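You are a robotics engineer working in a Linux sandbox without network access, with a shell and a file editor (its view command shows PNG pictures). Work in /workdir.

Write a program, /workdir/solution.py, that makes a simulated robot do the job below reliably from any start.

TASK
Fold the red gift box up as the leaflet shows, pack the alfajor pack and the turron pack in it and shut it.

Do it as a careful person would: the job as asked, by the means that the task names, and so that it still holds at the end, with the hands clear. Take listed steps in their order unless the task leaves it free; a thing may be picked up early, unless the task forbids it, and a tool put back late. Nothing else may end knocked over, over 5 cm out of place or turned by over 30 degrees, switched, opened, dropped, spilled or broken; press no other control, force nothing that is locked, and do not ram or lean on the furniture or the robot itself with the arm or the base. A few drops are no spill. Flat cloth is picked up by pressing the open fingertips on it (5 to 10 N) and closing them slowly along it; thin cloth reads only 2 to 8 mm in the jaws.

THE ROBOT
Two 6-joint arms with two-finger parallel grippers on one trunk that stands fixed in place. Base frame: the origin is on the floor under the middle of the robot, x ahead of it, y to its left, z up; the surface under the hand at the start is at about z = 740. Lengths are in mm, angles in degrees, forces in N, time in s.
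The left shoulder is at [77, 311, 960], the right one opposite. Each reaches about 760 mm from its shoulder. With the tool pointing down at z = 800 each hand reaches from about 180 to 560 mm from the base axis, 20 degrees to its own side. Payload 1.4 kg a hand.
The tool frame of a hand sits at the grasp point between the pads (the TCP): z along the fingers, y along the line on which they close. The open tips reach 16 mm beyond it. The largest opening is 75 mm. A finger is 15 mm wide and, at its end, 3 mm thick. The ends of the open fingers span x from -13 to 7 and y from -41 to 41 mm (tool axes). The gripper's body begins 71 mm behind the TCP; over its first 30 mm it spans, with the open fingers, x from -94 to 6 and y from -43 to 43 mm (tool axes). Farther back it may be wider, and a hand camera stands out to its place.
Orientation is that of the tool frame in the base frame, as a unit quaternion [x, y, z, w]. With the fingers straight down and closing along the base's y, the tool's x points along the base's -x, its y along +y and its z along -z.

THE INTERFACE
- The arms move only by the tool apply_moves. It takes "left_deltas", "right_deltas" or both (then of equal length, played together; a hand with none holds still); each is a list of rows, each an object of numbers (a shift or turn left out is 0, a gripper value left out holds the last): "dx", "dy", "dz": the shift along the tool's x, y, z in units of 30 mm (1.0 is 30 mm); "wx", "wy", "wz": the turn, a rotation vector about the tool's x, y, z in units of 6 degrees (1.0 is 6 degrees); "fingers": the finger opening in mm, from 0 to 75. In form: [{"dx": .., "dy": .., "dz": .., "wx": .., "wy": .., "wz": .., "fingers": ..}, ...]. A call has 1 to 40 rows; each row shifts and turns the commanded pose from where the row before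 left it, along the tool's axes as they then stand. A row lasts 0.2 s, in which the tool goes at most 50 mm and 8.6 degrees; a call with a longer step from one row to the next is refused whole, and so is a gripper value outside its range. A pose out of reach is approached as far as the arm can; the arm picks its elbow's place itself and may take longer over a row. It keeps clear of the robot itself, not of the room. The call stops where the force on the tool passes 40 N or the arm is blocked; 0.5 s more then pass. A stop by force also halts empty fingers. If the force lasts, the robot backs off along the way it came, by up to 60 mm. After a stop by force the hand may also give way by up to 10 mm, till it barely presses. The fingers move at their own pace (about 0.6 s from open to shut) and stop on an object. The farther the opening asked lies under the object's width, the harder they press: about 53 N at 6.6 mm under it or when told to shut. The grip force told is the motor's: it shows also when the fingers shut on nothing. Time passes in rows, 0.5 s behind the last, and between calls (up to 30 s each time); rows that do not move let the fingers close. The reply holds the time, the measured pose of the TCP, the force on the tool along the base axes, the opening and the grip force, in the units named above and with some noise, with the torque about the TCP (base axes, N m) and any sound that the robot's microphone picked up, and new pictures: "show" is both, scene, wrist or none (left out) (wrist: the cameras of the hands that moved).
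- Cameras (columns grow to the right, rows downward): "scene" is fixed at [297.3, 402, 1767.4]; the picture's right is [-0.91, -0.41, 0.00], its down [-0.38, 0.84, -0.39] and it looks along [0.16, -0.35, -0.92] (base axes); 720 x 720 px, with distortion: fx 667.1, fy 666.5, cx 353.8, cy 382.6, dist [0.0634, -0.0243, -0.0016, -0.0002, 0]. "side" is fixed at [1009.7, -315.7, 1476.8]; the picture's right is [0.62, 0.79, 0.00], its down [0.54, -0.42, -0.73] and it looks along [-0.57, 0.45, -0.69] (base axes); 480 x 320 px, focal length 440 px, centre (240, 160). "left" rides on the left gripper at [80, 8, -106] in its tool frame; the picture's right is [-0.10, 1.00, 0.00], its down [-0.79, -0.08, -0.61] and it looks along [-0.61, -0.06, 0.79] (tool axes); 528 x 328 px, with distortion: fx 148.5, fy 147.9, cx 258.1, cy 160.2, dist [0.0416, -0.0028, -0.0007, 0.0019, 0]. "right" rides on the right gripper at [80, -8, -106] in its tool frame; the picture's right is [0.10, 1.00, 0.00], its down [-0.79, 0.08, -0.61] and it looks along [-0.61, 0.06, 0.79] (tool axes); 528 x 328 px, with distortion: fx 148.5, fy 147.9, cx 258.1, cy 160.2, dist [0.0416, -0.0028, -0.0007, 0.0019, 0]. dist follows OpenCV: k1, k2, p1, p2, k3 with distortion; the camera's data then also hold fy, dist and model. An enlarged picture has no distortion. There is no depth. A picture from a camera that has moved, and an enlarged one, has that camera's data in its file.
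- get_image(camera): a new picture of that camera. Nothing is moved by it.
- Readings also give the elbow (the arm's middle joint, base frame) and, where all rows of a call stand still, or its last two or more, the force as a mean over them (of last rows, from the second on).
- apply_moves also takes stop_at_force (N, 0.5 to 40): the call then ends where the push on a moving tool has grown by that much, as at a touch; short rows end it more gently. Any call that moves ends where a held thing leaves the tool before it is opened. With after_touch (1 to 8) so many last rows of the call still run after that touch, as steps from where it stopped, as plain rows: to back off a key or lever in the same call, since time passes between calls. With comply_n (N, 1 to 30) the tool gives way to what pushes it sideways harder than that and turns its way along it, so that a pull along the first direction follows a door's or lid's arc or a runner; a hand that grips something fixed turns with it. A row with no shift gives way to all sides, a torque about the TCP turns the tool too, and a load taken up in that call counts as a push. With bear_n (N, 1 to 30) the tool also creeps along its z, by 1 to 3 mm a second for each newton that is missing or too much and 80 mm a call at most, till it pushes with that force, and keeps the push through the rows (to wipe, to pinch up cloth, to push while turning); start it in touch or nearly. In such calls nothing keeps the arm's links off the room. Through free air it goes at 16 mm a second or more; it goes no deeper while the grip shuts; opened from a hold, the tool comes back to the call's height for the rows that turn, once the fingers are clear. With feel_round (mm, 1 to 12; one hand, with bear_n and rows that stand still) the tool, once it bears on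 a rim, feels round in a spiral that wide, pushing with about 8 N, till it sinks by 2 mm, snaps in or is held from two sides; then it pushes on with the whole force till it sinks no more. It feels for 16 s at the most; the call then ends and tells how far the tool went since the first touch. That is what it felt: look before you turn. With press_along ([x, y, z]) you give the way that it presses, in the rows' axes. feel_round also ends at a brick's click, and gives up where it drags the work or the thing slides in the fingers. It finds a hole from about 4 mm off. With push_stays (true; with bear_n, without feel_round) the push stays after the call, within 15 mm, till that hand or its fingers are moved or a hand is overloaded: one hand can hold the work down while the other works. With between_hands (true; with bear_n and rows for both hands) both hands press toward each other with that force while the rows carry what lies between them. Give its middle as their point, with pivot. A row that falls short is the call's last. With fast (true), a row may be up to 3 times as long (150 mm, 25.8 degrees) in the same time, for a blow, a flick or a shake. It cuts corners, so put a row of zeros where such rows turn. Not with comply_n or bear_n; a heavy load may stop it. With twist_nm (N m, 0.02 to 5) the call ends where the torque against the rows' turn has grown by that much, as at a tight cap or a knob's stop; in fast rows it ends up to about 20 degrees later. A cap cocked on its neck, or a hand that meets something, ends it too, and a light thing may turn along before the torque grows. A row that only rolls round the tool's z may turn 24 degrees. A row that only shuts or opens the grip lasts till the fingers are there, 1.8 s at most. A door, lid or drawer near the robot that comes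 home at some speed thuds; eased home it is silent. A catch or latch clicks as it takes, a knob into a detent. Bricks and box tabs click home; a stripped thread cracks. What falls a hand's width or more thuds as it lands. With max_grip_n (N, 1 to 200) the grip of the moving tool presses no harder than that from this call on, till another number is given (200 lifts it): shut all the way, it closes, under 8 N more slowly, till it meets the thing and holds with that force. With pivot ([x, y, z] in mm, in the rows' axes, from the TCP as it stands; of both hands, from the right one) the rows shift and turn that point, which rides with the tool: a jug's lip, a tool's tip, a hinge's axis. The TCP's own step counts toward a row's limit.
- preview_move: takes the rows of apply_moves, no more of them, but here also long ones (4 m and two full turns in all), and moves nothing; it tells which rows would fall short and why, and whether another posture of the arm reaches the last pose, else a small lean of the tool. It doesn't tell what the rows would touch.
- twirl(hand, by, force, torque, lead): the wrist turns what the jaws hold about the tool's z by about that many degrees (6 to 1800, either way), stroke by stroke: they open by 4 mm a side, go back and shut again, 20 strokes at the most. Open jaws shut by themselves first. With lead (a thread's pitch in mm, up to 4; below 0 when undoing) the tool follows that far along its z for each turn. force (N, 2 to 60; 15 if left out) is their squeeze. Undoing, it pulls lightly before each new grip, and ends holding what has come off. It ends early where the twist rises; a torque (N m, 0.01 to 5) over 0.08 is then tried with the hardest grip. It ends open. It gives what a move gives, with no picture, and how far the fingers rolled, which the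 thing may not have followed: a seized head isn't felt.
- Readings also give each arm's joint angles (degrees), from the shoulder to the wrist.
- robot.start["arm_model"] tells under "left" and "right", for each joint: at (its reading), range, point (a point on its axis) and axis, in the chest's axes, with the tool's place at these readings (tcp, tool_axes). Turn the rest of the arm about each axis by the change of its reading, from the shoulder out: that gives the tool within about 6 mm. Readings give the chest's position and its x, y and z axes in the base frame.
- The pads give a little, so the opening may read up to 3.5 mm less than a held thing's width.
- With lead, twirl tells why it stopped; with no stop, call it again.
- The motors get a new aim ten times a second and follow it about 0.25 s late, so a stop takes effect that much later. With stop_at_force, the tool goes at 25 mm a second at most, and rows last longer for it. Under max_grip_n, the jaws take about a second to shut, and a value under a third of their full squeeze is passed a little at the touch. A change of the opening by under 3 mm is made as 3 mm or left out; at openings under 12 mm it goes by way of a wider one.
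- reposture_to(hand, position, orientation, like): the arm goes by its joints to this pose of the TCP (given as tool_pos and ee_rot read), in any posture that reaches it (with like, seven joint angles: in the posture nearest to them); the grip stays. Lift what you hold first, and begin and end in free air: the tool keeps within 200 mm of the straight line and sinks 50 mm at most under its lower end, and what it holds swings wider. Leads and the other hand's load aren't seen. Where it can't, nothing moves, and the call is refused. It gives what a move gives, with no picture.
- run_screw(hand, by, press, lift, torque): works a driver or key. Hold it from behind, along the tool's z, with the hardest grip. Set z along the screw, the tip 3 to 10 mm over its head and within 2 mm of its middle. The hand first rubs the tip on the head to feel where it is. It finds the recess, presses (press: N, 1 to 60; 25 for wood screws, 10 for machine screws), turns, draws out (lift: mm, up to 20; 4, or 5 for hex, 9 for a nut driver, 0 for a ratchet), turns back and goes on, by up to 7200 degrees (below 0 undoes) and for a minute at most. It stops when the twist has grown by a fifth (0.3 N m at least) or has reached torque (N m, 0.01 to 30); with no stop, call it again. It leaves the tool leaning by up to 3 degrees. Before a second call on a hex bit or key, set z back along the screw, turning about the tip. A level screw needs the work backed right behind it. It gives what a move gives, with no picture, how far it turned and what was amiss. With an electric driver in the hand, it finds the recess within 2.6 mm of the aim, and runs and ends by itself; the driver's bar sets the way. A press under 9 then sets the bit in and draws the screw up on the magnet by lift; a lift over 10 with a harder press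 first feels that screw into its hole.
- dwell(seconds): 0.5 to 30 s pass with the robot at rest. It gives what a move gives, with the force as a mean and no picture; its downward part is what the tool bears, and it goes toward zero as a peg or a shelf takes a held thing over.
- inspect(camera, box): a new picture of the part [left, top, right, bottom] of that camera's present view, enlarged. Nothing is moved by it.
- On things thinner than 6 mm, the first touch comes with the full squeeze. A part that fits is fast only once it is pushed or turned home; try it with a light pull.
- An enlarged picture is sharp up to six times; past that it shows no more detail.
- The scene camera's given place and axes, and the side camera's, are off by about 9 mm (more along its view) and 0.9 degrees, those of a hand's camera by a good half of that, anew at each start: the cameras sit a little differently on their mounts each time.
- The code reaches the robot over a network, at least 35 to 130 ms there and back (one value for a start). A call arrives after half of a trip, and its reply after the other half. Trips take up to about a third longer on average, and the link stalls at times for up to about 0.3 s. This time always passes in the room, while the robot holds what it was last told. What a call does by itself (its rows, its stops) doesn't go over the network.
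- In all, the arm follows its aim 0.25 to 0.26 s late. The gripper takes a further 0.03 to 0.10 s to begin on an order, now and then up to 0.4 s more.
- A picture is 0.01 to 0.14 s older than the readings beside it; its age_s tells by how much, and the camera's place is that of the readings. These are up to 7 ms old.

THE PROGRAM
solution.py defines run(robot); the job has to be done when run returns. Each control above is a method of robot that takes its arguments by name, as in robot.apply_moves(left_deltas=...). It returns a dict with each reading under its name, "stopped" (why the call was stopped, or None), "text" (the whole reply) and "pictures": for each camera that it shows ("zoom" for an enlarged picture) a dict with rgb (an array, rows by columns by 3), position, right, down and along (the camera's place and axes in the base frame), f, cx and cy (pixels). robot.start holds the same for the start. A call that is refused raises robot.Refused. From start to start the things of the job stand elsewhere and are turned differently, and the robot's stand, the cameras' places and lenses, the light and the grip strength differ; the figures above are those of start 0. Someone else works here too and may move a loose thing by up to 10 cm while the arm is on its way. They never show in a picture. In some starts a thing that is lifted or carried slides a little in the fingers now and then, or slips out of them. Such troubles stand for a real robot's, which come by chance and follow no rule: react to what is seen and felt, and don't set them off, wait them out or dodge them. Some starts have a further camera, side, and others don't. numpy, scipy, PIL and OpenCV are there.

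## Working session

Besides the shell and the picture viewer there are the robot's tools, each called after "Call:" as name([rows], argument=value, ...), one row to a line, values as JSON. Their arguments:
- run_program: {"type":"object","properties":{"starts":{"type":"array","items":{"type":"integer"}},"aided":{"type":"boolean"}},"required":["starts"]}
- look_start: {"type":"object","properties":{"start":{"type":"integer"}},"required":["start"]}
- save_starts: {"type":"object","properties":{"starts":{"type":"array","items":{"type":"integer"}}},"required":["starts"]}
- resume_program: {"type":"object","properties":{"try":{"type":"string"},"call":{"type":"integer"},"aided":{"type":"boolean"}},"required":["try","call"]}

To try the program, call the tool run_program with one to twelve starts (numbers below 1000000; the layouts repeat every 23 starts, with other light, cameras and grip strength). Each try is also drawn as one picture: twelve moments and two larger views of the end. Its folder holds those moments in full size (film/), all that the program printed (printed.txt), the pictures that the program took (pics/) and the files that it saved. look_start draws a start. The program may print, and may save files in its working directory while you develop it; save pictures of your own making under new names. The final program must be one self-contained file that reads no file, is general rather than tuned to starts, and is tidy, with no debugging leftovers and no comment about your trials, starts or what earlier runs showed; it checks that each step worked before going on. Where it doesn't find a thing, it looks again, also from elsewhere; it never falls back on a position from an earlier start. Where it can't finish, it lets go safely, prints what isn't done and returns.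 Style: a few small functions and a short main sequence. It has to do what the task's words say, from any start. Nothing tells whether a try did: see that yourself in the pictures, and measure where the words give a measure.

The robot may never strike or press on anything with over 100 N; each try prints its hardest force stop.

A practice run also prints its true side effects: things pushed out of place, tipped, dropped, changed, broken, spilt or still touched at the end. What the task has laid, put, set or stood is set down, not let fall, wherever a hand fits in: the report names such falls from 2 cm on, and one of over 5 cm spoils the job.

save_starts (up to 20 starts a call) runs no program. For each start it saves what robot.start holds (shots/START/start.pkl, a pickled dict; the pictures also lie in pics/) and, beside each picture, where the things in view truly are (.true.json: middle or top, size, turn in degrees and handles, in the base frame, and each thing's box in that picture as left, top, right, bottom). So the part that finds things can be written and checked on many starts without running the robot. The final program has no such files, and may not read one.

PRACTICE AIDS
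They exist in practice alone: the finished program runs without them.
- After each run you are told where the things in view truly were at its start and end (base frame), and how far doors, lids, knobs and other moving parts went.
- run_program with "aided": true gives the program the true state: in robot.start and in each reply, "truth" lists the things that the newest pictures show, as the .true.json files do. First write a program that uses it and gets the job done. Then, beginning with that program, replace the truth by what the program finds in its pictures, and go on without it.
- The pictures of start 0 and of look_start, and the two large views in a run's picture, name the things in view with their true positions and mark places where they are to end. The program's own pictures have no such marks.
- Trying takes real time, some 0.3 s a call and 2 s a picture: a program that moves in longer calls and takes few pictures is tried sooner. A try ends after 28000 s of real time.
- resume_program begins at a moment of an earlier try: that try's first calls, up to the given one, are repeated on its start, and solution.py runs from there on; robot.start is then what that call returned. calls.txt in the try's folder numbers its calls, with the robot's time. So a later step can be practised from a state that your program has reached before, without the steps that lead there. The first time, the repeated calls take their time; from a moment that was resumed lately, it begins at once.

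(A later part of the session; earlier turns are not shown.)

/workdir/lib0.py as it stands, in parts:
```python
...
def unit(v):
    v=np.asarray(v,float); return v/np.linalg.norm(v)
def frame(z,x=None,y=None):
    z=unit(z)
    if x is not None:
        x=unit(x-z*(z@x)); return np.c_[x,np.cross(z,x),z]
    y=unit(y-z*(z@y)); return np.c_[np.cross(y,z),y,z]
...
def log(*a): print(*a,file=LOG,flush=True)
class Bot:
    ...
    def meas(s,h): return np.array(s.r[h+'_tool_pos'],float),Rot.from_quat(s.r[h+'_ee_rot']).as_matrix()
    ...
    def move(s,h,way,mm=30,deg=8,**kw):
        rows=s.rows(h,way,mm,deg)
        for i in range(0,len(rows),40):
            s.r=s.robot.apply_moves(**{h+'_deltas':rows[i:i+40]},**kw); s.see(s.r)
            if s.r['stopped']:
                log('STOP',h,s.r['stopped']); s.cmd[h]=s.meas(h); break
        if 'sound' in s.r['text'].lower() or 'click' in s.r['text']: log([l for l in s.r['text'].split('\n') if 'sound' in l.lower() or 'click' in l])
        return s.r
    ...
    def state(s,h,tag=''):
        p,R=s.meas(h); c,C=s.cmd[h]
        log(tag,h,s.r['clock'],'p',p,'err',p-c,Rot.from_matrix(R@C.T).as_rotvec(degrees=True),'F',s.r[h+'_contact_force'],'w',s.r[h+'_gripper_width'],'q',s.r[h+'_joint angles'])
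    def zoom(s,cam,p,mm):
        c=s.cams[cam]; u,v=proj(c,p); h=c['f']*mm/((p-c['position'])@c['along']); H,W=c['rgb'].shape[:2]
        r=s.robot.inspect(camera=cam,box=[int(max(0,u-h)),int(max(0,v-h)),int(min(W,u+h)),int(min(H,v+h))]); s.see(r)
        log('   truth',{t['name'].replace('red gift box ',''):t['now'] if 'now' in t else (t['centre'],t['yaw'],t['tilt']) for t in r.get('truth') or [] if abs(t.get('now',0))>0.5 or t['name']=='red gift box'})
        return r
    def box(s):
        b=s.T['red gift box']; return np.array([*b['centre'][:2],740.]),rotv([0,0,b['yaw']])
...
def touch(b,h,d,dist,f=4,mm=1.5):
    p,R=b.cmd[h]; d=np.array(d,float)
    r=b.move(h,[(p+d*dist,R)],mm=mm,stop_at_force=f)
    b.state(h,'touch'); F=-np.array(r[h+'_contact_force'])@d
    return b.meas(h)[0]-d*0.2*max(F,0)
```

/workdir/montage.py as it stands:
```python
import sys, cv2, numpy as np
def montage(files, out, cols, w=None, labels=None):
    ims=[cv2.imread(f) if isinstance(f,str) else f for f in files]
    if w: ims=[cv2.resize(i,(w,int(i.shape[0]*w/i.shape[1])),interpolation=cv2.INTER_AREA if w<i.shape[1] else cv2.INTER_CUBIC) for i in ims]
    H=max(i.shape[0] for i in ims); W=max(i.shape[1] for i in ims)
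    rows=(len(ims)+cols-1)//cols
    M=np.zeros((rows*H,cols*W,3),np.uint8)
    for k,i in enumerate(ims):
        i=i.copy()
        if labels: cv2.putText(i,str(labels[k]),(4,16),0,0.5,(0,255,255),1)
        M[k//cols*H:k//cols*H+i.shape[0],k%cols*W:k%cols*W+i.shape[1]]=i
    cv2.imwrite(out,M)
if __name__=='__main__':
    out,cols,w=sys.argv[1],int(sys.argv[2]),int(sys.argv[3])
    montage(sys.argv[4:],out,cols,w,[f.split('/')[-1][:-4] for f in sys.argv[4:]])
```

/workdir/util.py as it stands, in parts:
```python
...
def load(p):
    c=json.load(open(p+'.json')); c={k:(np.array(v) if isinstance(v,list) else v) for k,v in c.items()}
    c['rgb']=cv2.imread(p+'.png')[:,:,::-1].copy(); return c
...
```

View /workdir/v/b.png

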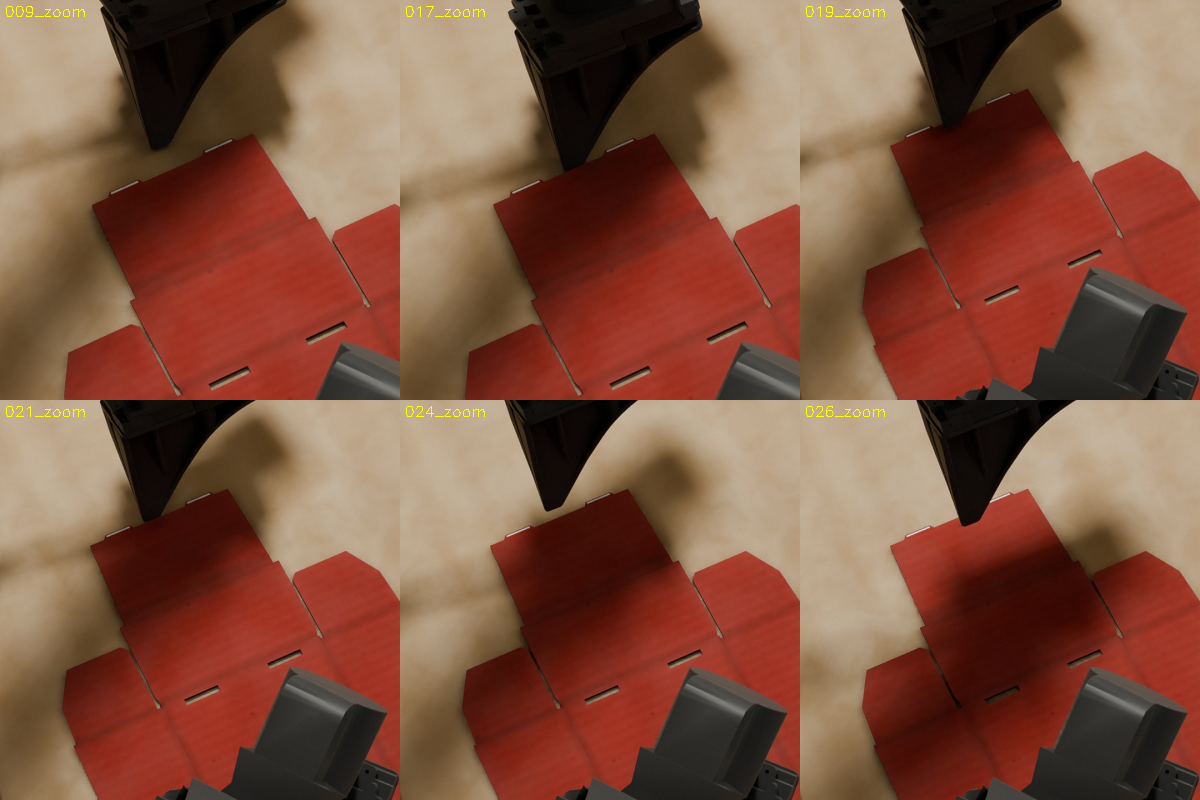

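```bash
cd /workdir; pip list 2>/dev/null | head -40 | tr -s ' ' | tr '\n' ';'; which gcc g++ cc; python3 - <<'E'
import pickle
print(pickle.load(open('shots/18/start.pkl','rb'))['pictures']['scene']['f'])
E
```

```text
802.6which: no gcc in (/usr/local/sbin:/usr/local/bin:/usr/sbin:/usr/bin:/sbin:/bin)
which: no g++ in (/usr/local/sbin:/usr/local/bin:/usr/sbin:/usr/bin:/sbin:/bin)
which: no cc in (/usr/local/sbin:/usr/local/bin:/usr/sbin:/usr/bin:/sbin:/bin)
```

Call:
save_starts(starts=[41,64])

```text
shots/41: start.pkl, pics/000_scene.true.json, pics/000_right.true.json, pics/000_left.true.json, pics/000_side.true.json
shots/64: start.pkl, pics/000_scene.true.json, pics/000_right.true.json, pics/000_left.true.json, pics/000_side.true.json
```

```bash
cd /workdir; python3 - <<'E'
import pickle
for i in (18,41,64):
    s=pickle.load(open(f'shots/{i}/start.pkl','rb')); print(s['pictures']['scene']['f'],s['pictures']['scene']['position'],list(s['pictures']),s['left_tool_pos'],s['pictures']['left']['f'], s['pictures']['left']['rgb'].shape)
import json
for i in (18,41,64): print(json.load(open(f'shots/{i}/pics/000_scene.true.json'))['things'][0])
E
```

```text
802.6 [ 336.7 -340.1 1777.4] ['scene', 'right', 'left', 'side'] [253.0, 102.2, 1021.5] 148.5 (328, 528, 3)
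758.2 [ 650.8  -29.  1822.6] ['scene', 'right', 'left', 'side'] [307.8, 131.6, 977.1] 148.5 (328, 528, 3)
756.3 [ 733.6  -75.7 1743.8] ['scene', 'right', 'left', 'side'] [359.4, 165.0, 953.8] 148.5 (328, 528, 3)
{'name': 'red gift box', 'centre': [455.0, 107.0, 741.0], 'size': [186.0, 118.0, 3.0], 'yaw': -83.0, 'tilt': 0, 'foot_top_z': [740.0, 743.0], 'box': [251, 285, 388, 430]}
{'name': 'red gift box', 'centre': [455.0, 107.0, 741.0], 'size': [186.0, 118.0, 3.0], 'yaw': -83.0, 'tilt': 0, 'foot_top_z': [740.0, 743.0], 'box': [404, 359, 541, 457]}
{'name': 'red gift box', 'centre': [455.0, 107.0, 741.0], 'size': [186.0, 118.0, 3.0], 'yaw': -83.0, 'tilt': 0, 'foot_top_z': [740.0, 743.0], 'box': [280, 300, 436, 443]}
```

```bash
cd /workdir; cat > exp.py <<'E'
def run(robot):
    t0=time.time(); log('t0',time.strftime('%X'))
    V={802:0,758:1,756:2}[int(robot.start['pictures']['scene']['f'])]
    b=Bot(robot); o,B=b.box(); X,Y,Z=B.T
    def tcp(tip,R,pt=(1,0,16)): return o+B@np.array(tip,float)-R@np.array(pt,float)
    Rh=frame(-Z*np.cos(.6)+unit([1,1,0])*np.sin(.6),x=-unit([1,1,0]))
    b.move('right',[(tcp([60,-20,120],Rh),Rh,0),(tcp([60,-20,30],Rh),Rh)],mm=45)
    p=touch(b,'right',-Z,40,mm=2.5); b.move('right',[(p-Z*10,Rh)]); b.state('right')
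    t=np.radians((30,55,12)[V])
    Rl=frame(-Z*np.cos(t)+X*np.sin(t),y=-X); w=30; pt=(1,w/2,16)
    b.move('left',[(tcp([-250,0,120],Rl,pt),Rl,w),(tcp([-250,0,25],Rl,pt),Rl)],mm=45); b.state('left')
    p=touch(b,'left',-Z,50,mm=2)
    b.move('left',[(p+Z*1,Rl)])
    F0=b.r['left_contact_force']
    x=0
    while x<45:
        x+=5
        b.move('left',[(p+Z*1+X*x,Rl)],mm=3); b.state('left',x)
        if -(np.array(b.r['left_contact_force'])-F0)@X>5: break
    b.zoom('scene',o+B@[-200,0,0],120)
    p=p+X*x
    for x,z in ((1,8),(4,20),(15,50),(50,85)):
        b.move('left',[(p+Z*z+X*x,Rl)],mm=6); b.state('left',z)
        b.zoom('scene',o+B@[-150,0,0],140)
    log('wall',time.time()-t0,time.strftime('%X'))
E
cat lib0.py exp.py > solution.py
```

```text
(no output)
```

Call:
run_program(starts=[18,41,64], aided=true)

```text
start 18: the program ran to its end; ended at 27 s after 22 calls; force stops 0; side effects: sweet box is still touched; picture: runs/009_start18/film.png
truly, at the start (base frame, mm): red gift box middle [455.0, 107.0, 741.0], turned -83.0 degrees; alfajor pack middle [542.0, -236.0, 758.0], turned 83.0 degrees; red gift box inside top [459.0, 107.0, 743.0], turned -83.0 degrees; turron pack middle [453.0, -224.0, 758.0], turned 83.0 degrees; red gift box front wall middle [364.0, 95.0, 741.0], turned to 0.0 degrees (shut 90.0, open 0.0); red gift box left front ear middle [351.0, 211.0, 741.0], turned to -0.0 degrees (shut 90.0, open 0.0); red gift box right front ear middle [380.0, -20.0, 741.0], turned to -0.0 degrees (shut 90.0, open 0.0); red gift box left outer wall middle [439.0, 232.0, 741.0], turned to -0.0 degrees (shut 90.0, open 0.0); red gift box left wall top middle [434.0, 267.0, 741.0], turned to 0.0 degrees (shut 90.0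, open 0.0); red gift box right outer wall middle [470.0, -18.0, 741.0], turned to -0.0 degrees (shut 90.0, open 0.0); red gift box left inner wall middle [430.0, 302.0, 741.0], turned to 0.0 degrees (shut 90.0, open 0.0); red gift box right wall top middle [475.0, -54.0, 741.0], turned to 0.0 degrees (shut 90.0, open 0.0); red gift box back wall middle [546.0, 118.0, 741.0], turned to -0.0 degrees (shut 90.0, open 0.0); red gift box right inner wall middle [479.0, -89.0, 741.0], turned to 0.0 degrees (shut 90.0, open 0.0); red gift box left back ear middle [530.0, 233.0, 741.0], turned to 0.0 degrees (shut 90.0, open 0.0); red gift box right back ear middle [559.0, 3.0, 741.0], turned to 0.0 degrees (shut 90.0, open 0.0)
truly, at the end (base frame, mm): red gift box middle [460.0, 103.0, 741.0], turned -83.0 degrees; alfajor pack middle [542.0, -236.0, 758.0], turned 83.0 degrees; red gift box inside top [464.0, 104.0, 743.0], turned -83.0 degrees; turron pack middle [453.0, -224.0, 758.0], turned 83.0 degrees; red gift box right outer wall middle [475.0, -22.0, 741.0], turned to 0.0 degrees (shut 90.0, open 0.0); red gift box right front ear middle [384.0, -23.0, 742.0], turned to 0.0 degrees (shut 90.0, open 0.0); red gift box right wall top middle [479.0, -57.0, 742.0], turned to -0.0 degrees (shut 90.0, open 0.0); red gift box front wall middle [369.0, 92.0, 742.0], turned to 0.1 degrees (shut 90.0, open 0.0); red gift box left wall top middle [440.0, 264.0, 742.0], turned to 0.1 degrees (shut 90.0, open 0.0); red gift box left inner wall middle [436.0, 299.0, 742.0], turned to 0.3 degrees (shut 90.0, open 0.0); red gift box left outer wall middle [444.0, 228.0, 741.0], turned to -0.0 degrees (shut 90.0, open 0.0); red gift box right back ear middle [563.0, -1.0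, 742.0], turned to 0.0 degrees (shut 90.0, open 0.0); red gift box right inner wall middle [484.0, -92.0, 742.0], turned to -0.0 degrees (shut 90.0, open 0.0); red gift box back wall middle [551.0, 114.0, 741.0], turned to -0.0 degrees (shut 90.0, open 0.0); red gift box left front ear middle [356.0, 208.0, 742.0], turned to 0.0 degrees (shut 90.0, open 0.0); red gift box left back ear middle [535.0, 230.0, 742.0], turned to 0.0 degrees (shut 90.0, open 0.0)
truly, parts that move: red gift box front wall turns from 90 (shut) to 0 (open) degrees: 0 at the start, 0 to 0.1 on the way, 0.1 at the end; red gift box left front ear turns from 90 (shut) to 0 (open) degrees: -0 at the start, -0 to -0 on the way, 0 at the end; red gift box right front ear turns from 90 (shut) to 0 (open) degrees: -0 at the start, -0 to -0 on the way, 0 at the end; red gift box left outer wall turns from 90 (shut) to 0 (open) degrees: -0 at the start, -0 to 3.4 on the way, -0 at the end; red gift box left wall top turns from 90 (shut) to 0 (open) degrees: 0 at the start, 0 to 3.1 on the way, 0.1 at the end; red gift box right outer wall turns from 90 (shut) to 0 (open) degrees: -0 at the start, -0 to -0 on the way, 0 at the end; red gift box left inner wall turns from 90 (shut) to 0 (open) degrees: 0 at the start, 0 to 2.8 on the way, 0.3 at the end; red gift box right wall top turns from 90 (shut) to 0 (open) degrees: 0 at the start, 0 to 0 on the way, -0 at the end

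start 41: the program ran to its end; ended at 26 s after 22 calls; force stops 0; side effects: sweet box is still touched; picture: runs/009_start41/film.png
truly, at the start (base frame, mm): red gift box middle [455.0, 107.0, 741.0], turned -83.0 degrees; alfajor pack middle [542.0, -236.0, 758.0], turned 83.0 degrees; red gift box inside top [459.0, 107.0, 743.0], turned -83.0 degrees; turron pack middle [453.0, -224.0, 758.0], turned 83.0 degrees; red gift box front wall middle [364.0, 95.0, 741.0], turned to 0.0 degrees (shut 90.0, open 0.0); red gift box left front ear middle [351.0, 211.0, 741.0], turned to -0.0 degrees (shut 90.0, open 0.0); red gift box left outer wall middle [439.0, 232.0, 741.0], turned to -0.0 degrees (shut 90.0, open 0.0); red gift box right front ear middle [380.0, -20.0, 741.0], turned to -0.0 degrees (shut 90.0, open 0.0); red gift box left wall top middle [434.0, 267.0, 741.0], turned to 0.0 degrees (shut 90.0, open 0.0); red gift box left inner wall middle [430.0, 302.0, 741.0], turned to 0.0 degrees (shut 90.0, open 0.0); red gift box right outer wall middle [470.0, -18.0, 741.0], turned to -0.0 degrees (shut 90.0, open 0.0); red gift box back wall middle [546.0, 118.0, 741.0], turned to -0.0 degrees (shut 90.0, open 0.0); red gift box left back ear middle [530.0, 233.0, 741.0], turned to 0.0 degrees (shut 90.0, open 0.0); red gift box right wall top middle [475.0, -54.0, 741.0], turned to 0.0 degrees (shut 90.0, open 0.0); red gift box right inner wall middle [479.0, -89.0, 741.0], turned to 0.0 degrees (shut 90.0, open 0.0); red gift box right back ear middle [559.0, 3.0, 741.0], turned to 0.0 degrees (shut 90.0, open 0.0)
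truly, at the end (base frame, mm): red gift box middle [464.0, 96.0, 741.0], turned -85.0 degrees; alfajor pack middle [542.0, -236.0, 758.0], turned 83.0 degrees; red gift box inside top [468.0, 96.0, 743.0], turned -85.0 degrees; turron pack middle [453.0, -224.0, 758.0], turned 83.0 degrees; red gift box right outer wall middle [475.0, -30.0, 742.0], turned to 0.0 degrees (shut 90.0, open 0.0); red gift box right front ear middle [384.0, -28.0, 742.0], turned to 0.0 degrees (shut 90.0, open 0.0); red gift box right wall top middle [478.0, -66.0, 742.0], turned to -0.0 degrees (shut 90.0, open 0.0); red gift box front wall middle [373.0, 88.0, 742.0], turned to 0.1 degrees (shut 90.0, open 0.0); red gift box left inner wall middle [448.0, 292.0, 744.0], turned to -0.1 degrees (shut 90.0, open 0.0); red gift box left wall top middle [451.0, 257.0, 742.0], turned to 3.6 degrees (shut 90.0, open 0.0); red gift box left outer wall middle [454.0, 221.0, 742.0], turned to 0.0 degrees (shut 90.0, open 0.0); red gift box right back ear middle [564.0, -13.0, 742.0], turned to 0.0 degrees (shut 90.0, open 0.0); red gift box right inner wall middle [480.0, -101.0, 742.0], turned to -0.0 degrees (shut 90.0, open 0.0); red gift box back wall middle [556.0, 103.0, 741.0], turned to -0.0 degrees (shut 90.0, open 0.0); red gift box left front ear middle [365.0, 204.0, 742.0], turned to 0.0 degrees (shut 90.0, open 0.0); red gift box left back ear middle [545.0, 219.0, 742.0], turned to 0.0 degrees (shut 90.0, open 0.0)
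truly, parts that move: red gift box front wall turns from 90 (shut) to 0 (open) degrees: 0 at the start, 0 to 0.1 on the way, 0.1 at the end; red gift box left front ear turns from 90 (shut) to 0 (open) degrees: -0 at the start, -0 to -0 on the way, 0 at the end; red gift box left outer wall turns from 90 (shut) to 0 (open) degrees: -0 at the start, -0 to 8.8 on the way, 0 at the end; red gift box right front ear turns from 90 (shut) to 0 (open) degrees: -0 at the start, -0 to -0 on the way, 0 at the end; red gift box left wall top turns from 90 (shut) to 0 (open) degrees: 0 at the start, 0 to 9.9 on the way, 3.6 at the end; red gift box left inner wall turns from 90 (shut) to 0 (open) degrees: 0 at the start, -0.1 to 9.3 on the way, -0.1 at the end; red gift box right outer wall turns from 90 (shut) to 0 (open) degrees: -0 at the start, -0 to -0 on the way, 0 at the end; red gift box back wall turns from 90 (shut) to 0 (open) degrees: -0 at the start, -0 to -0 on the way, -0 at the end

start 64: the program ran to its end; ended at 28 s after 23 calls; force stops 0; side effects: sweet box is still touched; picture: runs/009_start64/film.png
truly, at the start (base frame, mm): red gift box middle [455.0, 107.0, 741.0], turned -83.0 degrees; alfajor pack middle [542.0, -236.0, 758.0], turned 83.0 degrees; red gift box inside top [459.0, 107.0, 743.0], turned -83.0 degrees; turron pack middle [453.0, -224.0, 758.0], turned 83.0 degrees; red gift box left front ear middle [351.0, 211.0, 741.0], turned to -0.0 degrees (shut 90.0, open 0.0); red gift box front wall middle [364.0, 95.0, 741.0], turned to 0.0 degrees (shut 90.0, open 0.0); red gift box left outer wall middle [439.0, 232.0, 741.0], turned to -0.0 degrees (shut 90.0, open 0.0); red gift box left wall top middle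 [434.0, 267.0, 741.0], turned to 0.0 degrees (shut 90.0, open 0.0); red gift box left inner wall middle [430.0, 302.0, 741.0], turned to 0.0 degrees (shut 90.0, open 0.0); sweets board middle [498.0, -230.0, 744.0], turned 83.0 degrees; red gift box right inner wall middle [479.0, -89.0, 741.0], turned to 0.0 degrees (shut 90.0, open 0.0); red gift box left back ear middle [530.0, 233.0, 741.0], turned to 0.0 degrees (shut 90.0, open 0.0); red gift box right front ear middle [380.0, -20.0, 741.0], turned to -0.0 degrees (shut 90.0, open 0.0); red gift box back wall middle [546.0, 118.0, 741.0], turned to -0.0 degrees (shut 90.0, open 0.0); red gift box right wall top middle [475.0, -54.0, 741.0], turned to 0.0 degrees (shut 90.0, open 0.0); red gift box right outer wall middle [470.0, -18.0, 741.0], turned to -0.0 degrees (shut 90.0, open 0.0)
truly, at the end (base frame, mm): red gift box middle [459.0, 99.0, 741.0], turned -83.0 degrees; alfajor pack middle [542.0, -236.0, 758.0], turned 83.0 degrees; red gift box inside top [463.0, 100.0, 743.0], turned -83.0 degrees; turron pack middle [453.0, -224.0, 758.0], turned 83.0 degrees; red gift box right outer wall middle [475.0, -26.0, 742.0], turned to 0.1 degrees (shut 90.0, open 0.0); red gift box right front ear middle [384.0, -27.0, 742.0], turned to 0.0 degrees (shut 90.0, open 0.0); red gift box right wall top middle [479.0, -61.0, 742.0], turned to -0.0 degrees (shut 90.0, open 0.0); red gift box left wall top middle [439.0, 260.0, 742.0], turned to 6.4 degrees (shut 90.0, open 0.0); red gift box front wall middle [368.0, 88.0, 742.0], turned to 0.1 degrees (shut 90.0, open 0.0); red gift box left inner wall middle [435.0, 295.0, 745.0], turned to -1.6 degrees (shut 90.0, open 0.0); red gift box left outer wall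 middle [443.0, 224.0, 741.0], turned to -0.0 degrees (shut 90.0, open 0.0); red gift box right back ear middle [563.0, -5.0, 742.0], turned to 0.0 degrees (shut 90.0, open 0.0); red gift box right inner wall middle [483.0, -96.0, 742.0], turned to -0.0 degrees (shut 90.0, open 0.0); red gift box back wall middle [550.0, 111.0, 741.0], turned to -0.0 degrees (shut 90.0, open 0.0); red gift box left front ear middle [355.0, 204.0, 742.0], turned to -0.0 degrees (shut 90.0, open 0.0); red gift box left back ear middle [534.0, 226.0, 742.0], turned to 0.0 degrees (shut 90.0, open 0.0)
truly, parts that move: red gift box left front ear turns from 90 (shut) to 0 (open) degrees: -0 at the start, -0 to -0 on the way, -0 at the end; red gift box front wall turns from 90 (shut) to 0 (open) degrees: 0 at the start, 0 to 0.1 on the way, 0.1 at the end; red gift box left outer wall turns from 90 (shut) to 0 (open) degrees: -0 at the start, -0 to 10.5 on the way, -0 at the end; red gift box left wall top turns from 90 (shut) to 0 (open) degrees: 0 at the start, 0 to 10.8 on the way, 6.4 at the end; red gift box left inner wall turns from 90 (shut) to 0 (open) degrees: 0 at the start, -1.6 to 10.1 on the way, -1.6 at the end; red gift box right inner wall turns from 90 (shut) to 0 (open) degrees: 0 at the start, 0 to 0 on the way, -0 at the end; red gift box left back ear turns from 90 (shut) to 0 (open) degrees: 0 at the start, 0 to 0 on the way, 0 at the end; red gift box right front ear turns from 90 (shut) to 0 (open) degrees: -0 at the start, -0 to -0 on the way, 0 at the end
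```

```bash
cd /workdir; ds=$(ls -d runs/* | tail -3); for d in $ds; do echo $d; cat $d/log.txt | grep -v STOP | sed 's/ q \[.*//' | cut -c1-170; done; python3 montage.py v/b.png 5 320 $(for d in $ds; do ls $d/pics/*zoom.png; done)
```

```text
runs/009_start18
t0 19:20:51
touch right 5.7 p [436.2  39.4 771.1] err [0. 0. 0.] [0. 0. 0.] F [0.1, 0.6, 2.0] w 0.0
 right 6.4 p [437.2  39.9 768.1] err [1.  0.5 6.6] [ 0.2 -0.  -0.2] F [-6.1, -4.7, 14.6] w 0.0
 left 9.2 p [425.8 351.7 786.9] err [-0.3  1.4  0.5] [ 0.3 -0.1  0. ] F [0.2, 0.1, 0.3] w 30.3
touch left 12.6 p [425.1 351.8 764.3] err [0. 0. 0.] [0. 0. 0.] F [1.1, 1.7, 2.4] w 30.3
5 left 14.3 p [425.6 346.4 764.8] err [-0.1 -0.4 -1. ] [ 0.2  0.1 -0.1] F [0.5, 0.6, 0.5] w 30.3
10 left 15.2 p [426.8 341.8 764.6] err [ 0.5 -0.1 -1.2] [ 0.2  0.1 -0.1] F [0.7, -0.6, -0.5] w 30.3
15 left 16.2 p [426.9 337.1 765.2] err [-0.   0.2 -0.6] [ 0.3  0.1 -0.1] F [1.8, 1.2, -0.1] w 30.3
20 left 17.1 p [428.2 332.1 764.5] err [ 0.7  0.2 -1.3] [ 0.3  0.1 -0.1] F [-0.4, 0.4, -0.2] w 30.3
25 left 18.1 p [428.5 330.4 764.5] err [ 0.4  3.4 -1.3] [ 1.  -0.  -0.3] F [-0.5, 1.5, 0.6] w 30.7
30 left 19.0 p [428.9 328.8 764.3] err [ 0.1  6.8 -1.5] [ 1.6 -0.1 -0.7] F [0.5, 5.1, 3.6] w 30.7
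35 left 20.0 p [429.8 326.1 763.8] err [ 0.4  9.  -2. ] [ 2.7 -0.2 -0.7] F [0.2, 6.3, 5.9] w 30.7
   truth {'red gift box': ([458.0, 106.0, 741.0], -83.0, 0)}
8 left 21.1 p [430.1 325.2 767.1] err [ 0.6  9.1 -5.7] [ 2.8 -0.5 -1. ] F [0.5, 4.4, -0.1] w 31.1
   truth {'red gift box': ([458.0, 105.0, 741.0], -83.0, 0), 'left outer wall': 1.0}
20 left 22.4 p [431.5 322.6 779.3] err [ 1.6  9.5 -5.5] [ 3.  -0.9 -1. ] F [-0.5, 3.3, -0.8] w 30.7
   truth {'red gift box': ([459.0, 104.0, 741.0], -83.0, 0), 'left inner wall': 2.8, 'left wall top': 3.1, 'left outer wall': 3.4}
50 left 24.2 p [431.4 301.8 812.6] err [ 0.2 -0.4 -2.2] [ 0.2 -0.1 -0.3] F [-0.7, 0.9, 0.4] w 30.3
   truth {'red gift box': ([460.0, 103.0, 741.0], -83.0, 0)}
85 left 26.7 p [435.7 267.2 847.2] err [ 0.2 -0.2 -2.6] [ 0.2 -0.2 -0.3] F [0.8, 0.4, -0.3] w 30.3
   truth {'red gift box': ([460.0, 103.0, 741.0], -83.0, 0)}
wall 61.14952778816223 19:21:52
runs/009_start41
t0 19:20:56
touch right 5.7 p [436.6  39.8 771. ] err [0. 0. 0.] [0. 0. 0.] F [-0.9, -1.0, 0.8] w 0.0
 right 6.5 p [436.8  39.1 768.1] err [ 0.2 -0.7  6.9] [-0.   0.1 -0.1] F [-5.3, -3.6, 15.6] w 0.0
 left 9.1 p [426.5 358.9 786.4] err [ 1.5 -0.8 -0.1] [ 0.4 -0.3 -0.1] F [-0.9, -0.4, 0.7] w 30.6
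touch left 12.5 p [423.  357.9 765.6] err [0. 0. 0.] [0. 0. 0.] F [0.8, 0.5, 0.0] w 30.6
5 left 14.2 p [424.9 356.  765.6] err [ 1.3  3.1 -1. ] [ 0.2 -0.2 -0.2] F [1.3, 1.6, 0.7] w 30.6
10 left 15.1 p [424.2 350.4 766.1] err [-0.   2.4 -0.5] [ 0.4 -0.2 -0.4] F [1.4, 1.2, -0.3] w 30.6
15 left 16.1 p [424.8 346.9 765.8] err [-0.   3.9 -0.8] [ 0.4 -0.1 -0.3] F [1.4, 1.1, -0.5] w 30.6
20 left 17.1 p [426.4 342.5 766.5] err [ 1.   4.5 -0.1] [ 0.6 -0.4 -0.3] F [1.0, 2.6, -1.3] w 30.6
25 left 18.0 p [425.9 338.  765.4] err [-0.1  4.9 -1.2] [ 0.6  0.2 -0.1] F [-0.2, 3.6, 2.8] w 30.6
30 left 19.0 p [426.  334.7 765.8] err [-0.7  6.6 -0.8] [ 0.6  0.2 -0.1] F [0.3, 4.4, 3.7] w 30.4
35 left 19.9 p [427.4 330.9 765.8] err [ 0.1  7.7 -0.8] [ 0.9 -0.3 -0.2] F [-0.2, 5.3, 3.9] w 30.6
   truth {'red gift box': ([463.0, 98.0, 741.0], -85.0, 0)}
8 left 20.9 p [427.9 329.2 768.2] err [ 0.5  7.  -5.4] [ 1.5 -1.1 -0.6] F [0.0, 2.5, -0.2] w 30.6
   truth {'red gift box': ([464.0, 97.0, 741.0], -85.0, 0)}
20 left 22.2 p [428.5 327.4 778.6] err [ 0.7  8.2 -7. ] [ 1.9 -1.6 -0.8] F [0.5, 4.0, -0.7] w 30.7
   truth {'red gift box': ([464.0, 96.0, 741.0], -85.0, 0), 'left inner wall': 2.3, 'left wall top': 2.4, 'left outer wall': 2.1}
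50 left 24.0 p [430.7 317.6 810. ] err [ 1.6  9.3 -5.6] [ 2.3 -1.4 -0.9] F [1.1, 4.2, -0.1] w 30.6
   truth {'red gift box': ([464.0, 96.0, 741.0], -85.0, 0), 'left inner wall': 9.3, 'left wall top': 9.9, 'left outer wall': 8.8}
85 left 26.4 p [433.2 276.5 848.5] err [-0.2  3.  -2.1] [ 0.4 -0.4 -0.2] F [1.3, 1.3, -0.4] w 30.6
   truth {'red gift box': ([464.0, 96.0, 741.0], -85.0, 0), 'left wall top': 3.6}
wall 61.114288091659546 19:21:57
runs/009_start64
t0 19:20:54
touch right 4.6 p [437.1  39.5 770.7] err [0. 0. 0.] [0. 0. 0.] F [-0.2, -0.9, 1.2] w 0.0
 right 5.5 p [436.3  39.2 768.1] err [-0.8 -0.3  7.2] [-0.1  0.3 -0.2] F [-3.8, -2.7, 14.1] w 0.0
 left 7.8 p [426.7 344.8 784.5] err [-0.2  0.8  0.7] [ 0.2 -0.   0.3] F [-0.2, 0.2, 0.2] w 30.4
touch left 11.5 p [427.  345.4 759.6] err [0. 0. 0.] [0. 0. 0.] F [-0.5, 0.6, 1.4] w 30.4
5 left 13.4 p [427.8 340.5 760. ] err [ 0.2  0.1 -0.9] [ 0.3  0.1 -0.1] F [0.6, 2.1, 0.6] w 30.4
10 left 14.4 p [427.7 337.5 759.7] err [-0.5  2.  -1.2] [ 0.6  0.  -0.3] F [1.4, 2.5, 1.1] w 30.4
15 left 15.5 p [428.  330.8 759.6] err [-0.8  0.3 -1.3] [ 0.3 -0.1 -0.3] F [-0.4, 0.2, -0.4] w 30.4
20 left 16.6 p [428.6 325.5 759.7] err [-0.8 -0.  -1.2] [ 0.2  0.  -0.3] F [1.6, 0.6, 1.5] w 30.4
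25 left 17.7 p [428.6 322.  760. ] err [-1.4  1.4 -0.9] [ 0.4  0.1 -0.3] F [-0.4, 0.5, -0.8] w 30.4
30 left 18.7 p [429.4 320.3 759.7] err [-1.3  4.7 -1.2] [ 1.2  0.1 -0.5] F [0.3, 2.1, -0.1] w 30.7
35 left 19.8 p [429.8 318.9 758.8] err [-1.5  8.2 -2.1] [ 2.3  0.2 -0.7] F [-1.4, 3.5, 0.0] w 30.7
40 left 20.8 p [430.  317.3 759. ] err [-1.9 11.6 -1.9] [ 3.2  0.2 -0.8] F [-0.3, 5.2, 1.8] w 30.7
   truth {'red gift box': ([456.0, 106.0, 741.0], -83.0, 0)}
8 left 22.1 p [430.7 315.7 763.8] err [-1.3 11.  -4.1] [ 3.1 -0.1 -0.9] F [-0.4, 4.1, -1.2] w 30.7
   truth {'red gift box': ([457.0, 104.0, 741.0], -83.0, 0), 'left outer wall': 1.8}
20 left 23.5 p [431.9 312.3 776.2] err [-0.5 10.6 -3.7] [ 2.9 -0.2 -0.8] F [0.0, 4.3, -0.2] w 30.7
   truth {'red gift box': ([458.0, 102.0, 741.0], -83.0, 0), 'left inner wall': 3.1, 'left wall top': 3.4, 'left outer wall': 4.0}
50 left 25.6 p [433.5 301.2 806.7] err [-0.2 10.4 -3.2] [ 2.9 -0.2 -0.7] F [-0.4, 4.0, 0.7] w 30.7
   truth {'red gift box': ([459.0, 100.0, 741.0], -83.0, 0), 'left inner wall': 10.1, 'left wall top': 10.8, 'left outer wall': 10.5}
85 left 28.2 p [437.1 257.8 843.1] err [-0.9  1.7 -1.8] [ 0.3 -0.2 -0.2] F [-0.2, 0.7, -0.2] w 30.4
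   truth {'red gift box': ([459.0, 99.0, 741.0], -83.0, 0), 'left wall top': 6.4, 'left inner wall': -1.6}
wall 63.604015827178955 19:21:57
```

View /workdir/v/b.png

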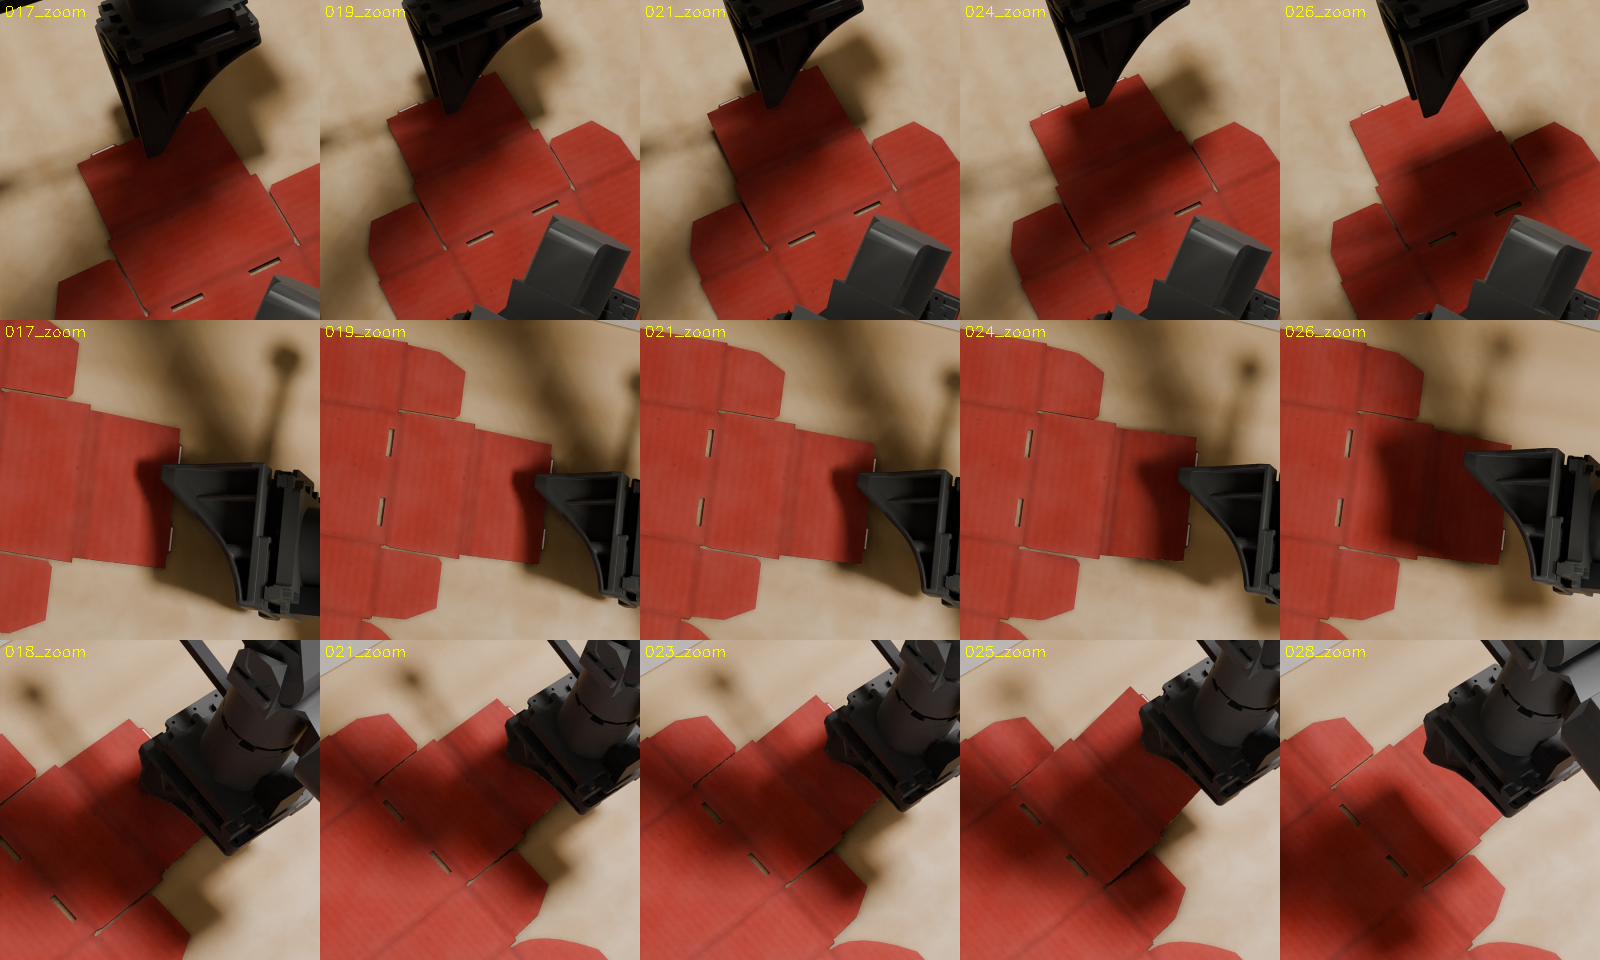

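```bash
cd /workdir
cat > exp.py <<'E'
def run(robot):
    V={802:0,758:1,756:2}[int(robot.start['pictures']['scene']['f'])]
    b=Bot(robot); o,B=b.box(); X,Y,Z=B.T
    def tcp(tip,R,pt=(1,0,16)): return o+B@np.array(tip,float)-R@np.array(pt,float)
    Rh=frame(-Z*np.cos(.6)+unit([1,1,0])*np.sin(.6),x=-unit([1,1,0]))
    hx=(80,30,0)[V]
    b.move('right',[(tcp([hx,25,120],Rh),Rh,0),(tcp([hx,25,30],Rh),Rh)],mm=45)
    p=touch(b,'right',-Z,40,mm=2.5); b.move('right',[(p-Z*12,Rh)]); b.state('right')
    # n: outward direction of the panel, hinge distance, length
    n,h,L,side=((-Y,59,66,-50),(-X,93,137,0),(Y,59,63,-112))[V]
    e=np.cross(Z,n)*(1 if V!=2 else -1)
    t=np.radians(8)
    Rl=frame(-Z*np.cos(t)-n*np.sin(t),y=n if V!=0 else -n); w=30; pt=np.array((1,w/2*(1 if V!=0 else -1),16))
    if V==2: Rl=frame(-Z*np.cos(t)+unit([1,-.3,0])*np.sin(t),y=n)
    if V==2: w=75; 
    def at(r,z,s=side): return o+n*r+e*s+Z*z-Rl@pt
    if V==2:
        # lift by the lid wing's outer edge instead
        n,h,L,side=-X,82,56,0; w=30
        Rl=frame(-Z*np.cos(t)-n*np.sin(t)+Y*.4,y=n); pt=np.array((1,15,16))
        def at(r,z,s=side): return o+n*r+Y*185+Z*z-Rl@pt
    b.move('left',[(at(h+L+18,120),Rl,w),(at(h+L+18,25),Rl)],mm=45); b.state('left')
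    p=touch(b,'left',-Z,50,mm=2); dz=p[2]-at(0,0)[2]
    b.move('left',[(p+Z*1,Rl)])
    b.move('left',[(p+Z*1-n*45,Rl)],mm=2,stop_at_force=4); b.state('left','edge')
    p=b.meas('left')[0]; dr=(p-at(h+L,0))@n; log('dz',dz,'dr',dr)
    def look(): b.zoom('scene',o+n*h+(Y*185 if V==2 else 0),150)
    Lc=L-5
    way=[(at(h+dr+Lc*np.cos(a),dz+1+Lc*np.sin(a)),Rl) for a in np.radians(np.arange(0,61,5))]
    if V==1: way=[(at(h+dr+(Lc-a*8)*np.cos(a),dz+1+(Lc-a*8)*np.sin(a)),Rl) for a in np.radians(np.arange(0,61,4))]
    b.move('left',way[:7],mm=10); b.state('left'); look()
    b.move('left',way[7:],mm=10); b.state('left'); look()
    b.move('left',[(way[-1][0]+n*40+Z*20,Rl),(at(h+L+30,L+30),Rl,0)]); look()
    robot.dwell(seconds=3); look()
    for a in (90,120,150):
        hh=min(L,66)*.6 if a<140 else 25
        b.move('left',[(at(h+L+30,dz+12),Rl),(at(h+30,dz+12),Rl),(at(h+20,dz+hh),Rl)] if a==90 else [(at(h+40,dz+hh),Rl)],mm=20)
        b.move('left',[(at(h+dr-8+hh/np.tan(np.radians(a)),dz+hh),Rl)],mm=10); b.state('left',a); look()
        b.move('left',[(at(h+70,dz+hh),Rl)],mm=20); look()
    robot.dwell(seconds=5); look()
E
cat lib0.py exp.py > solution.py
```

```text
(no output)
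```

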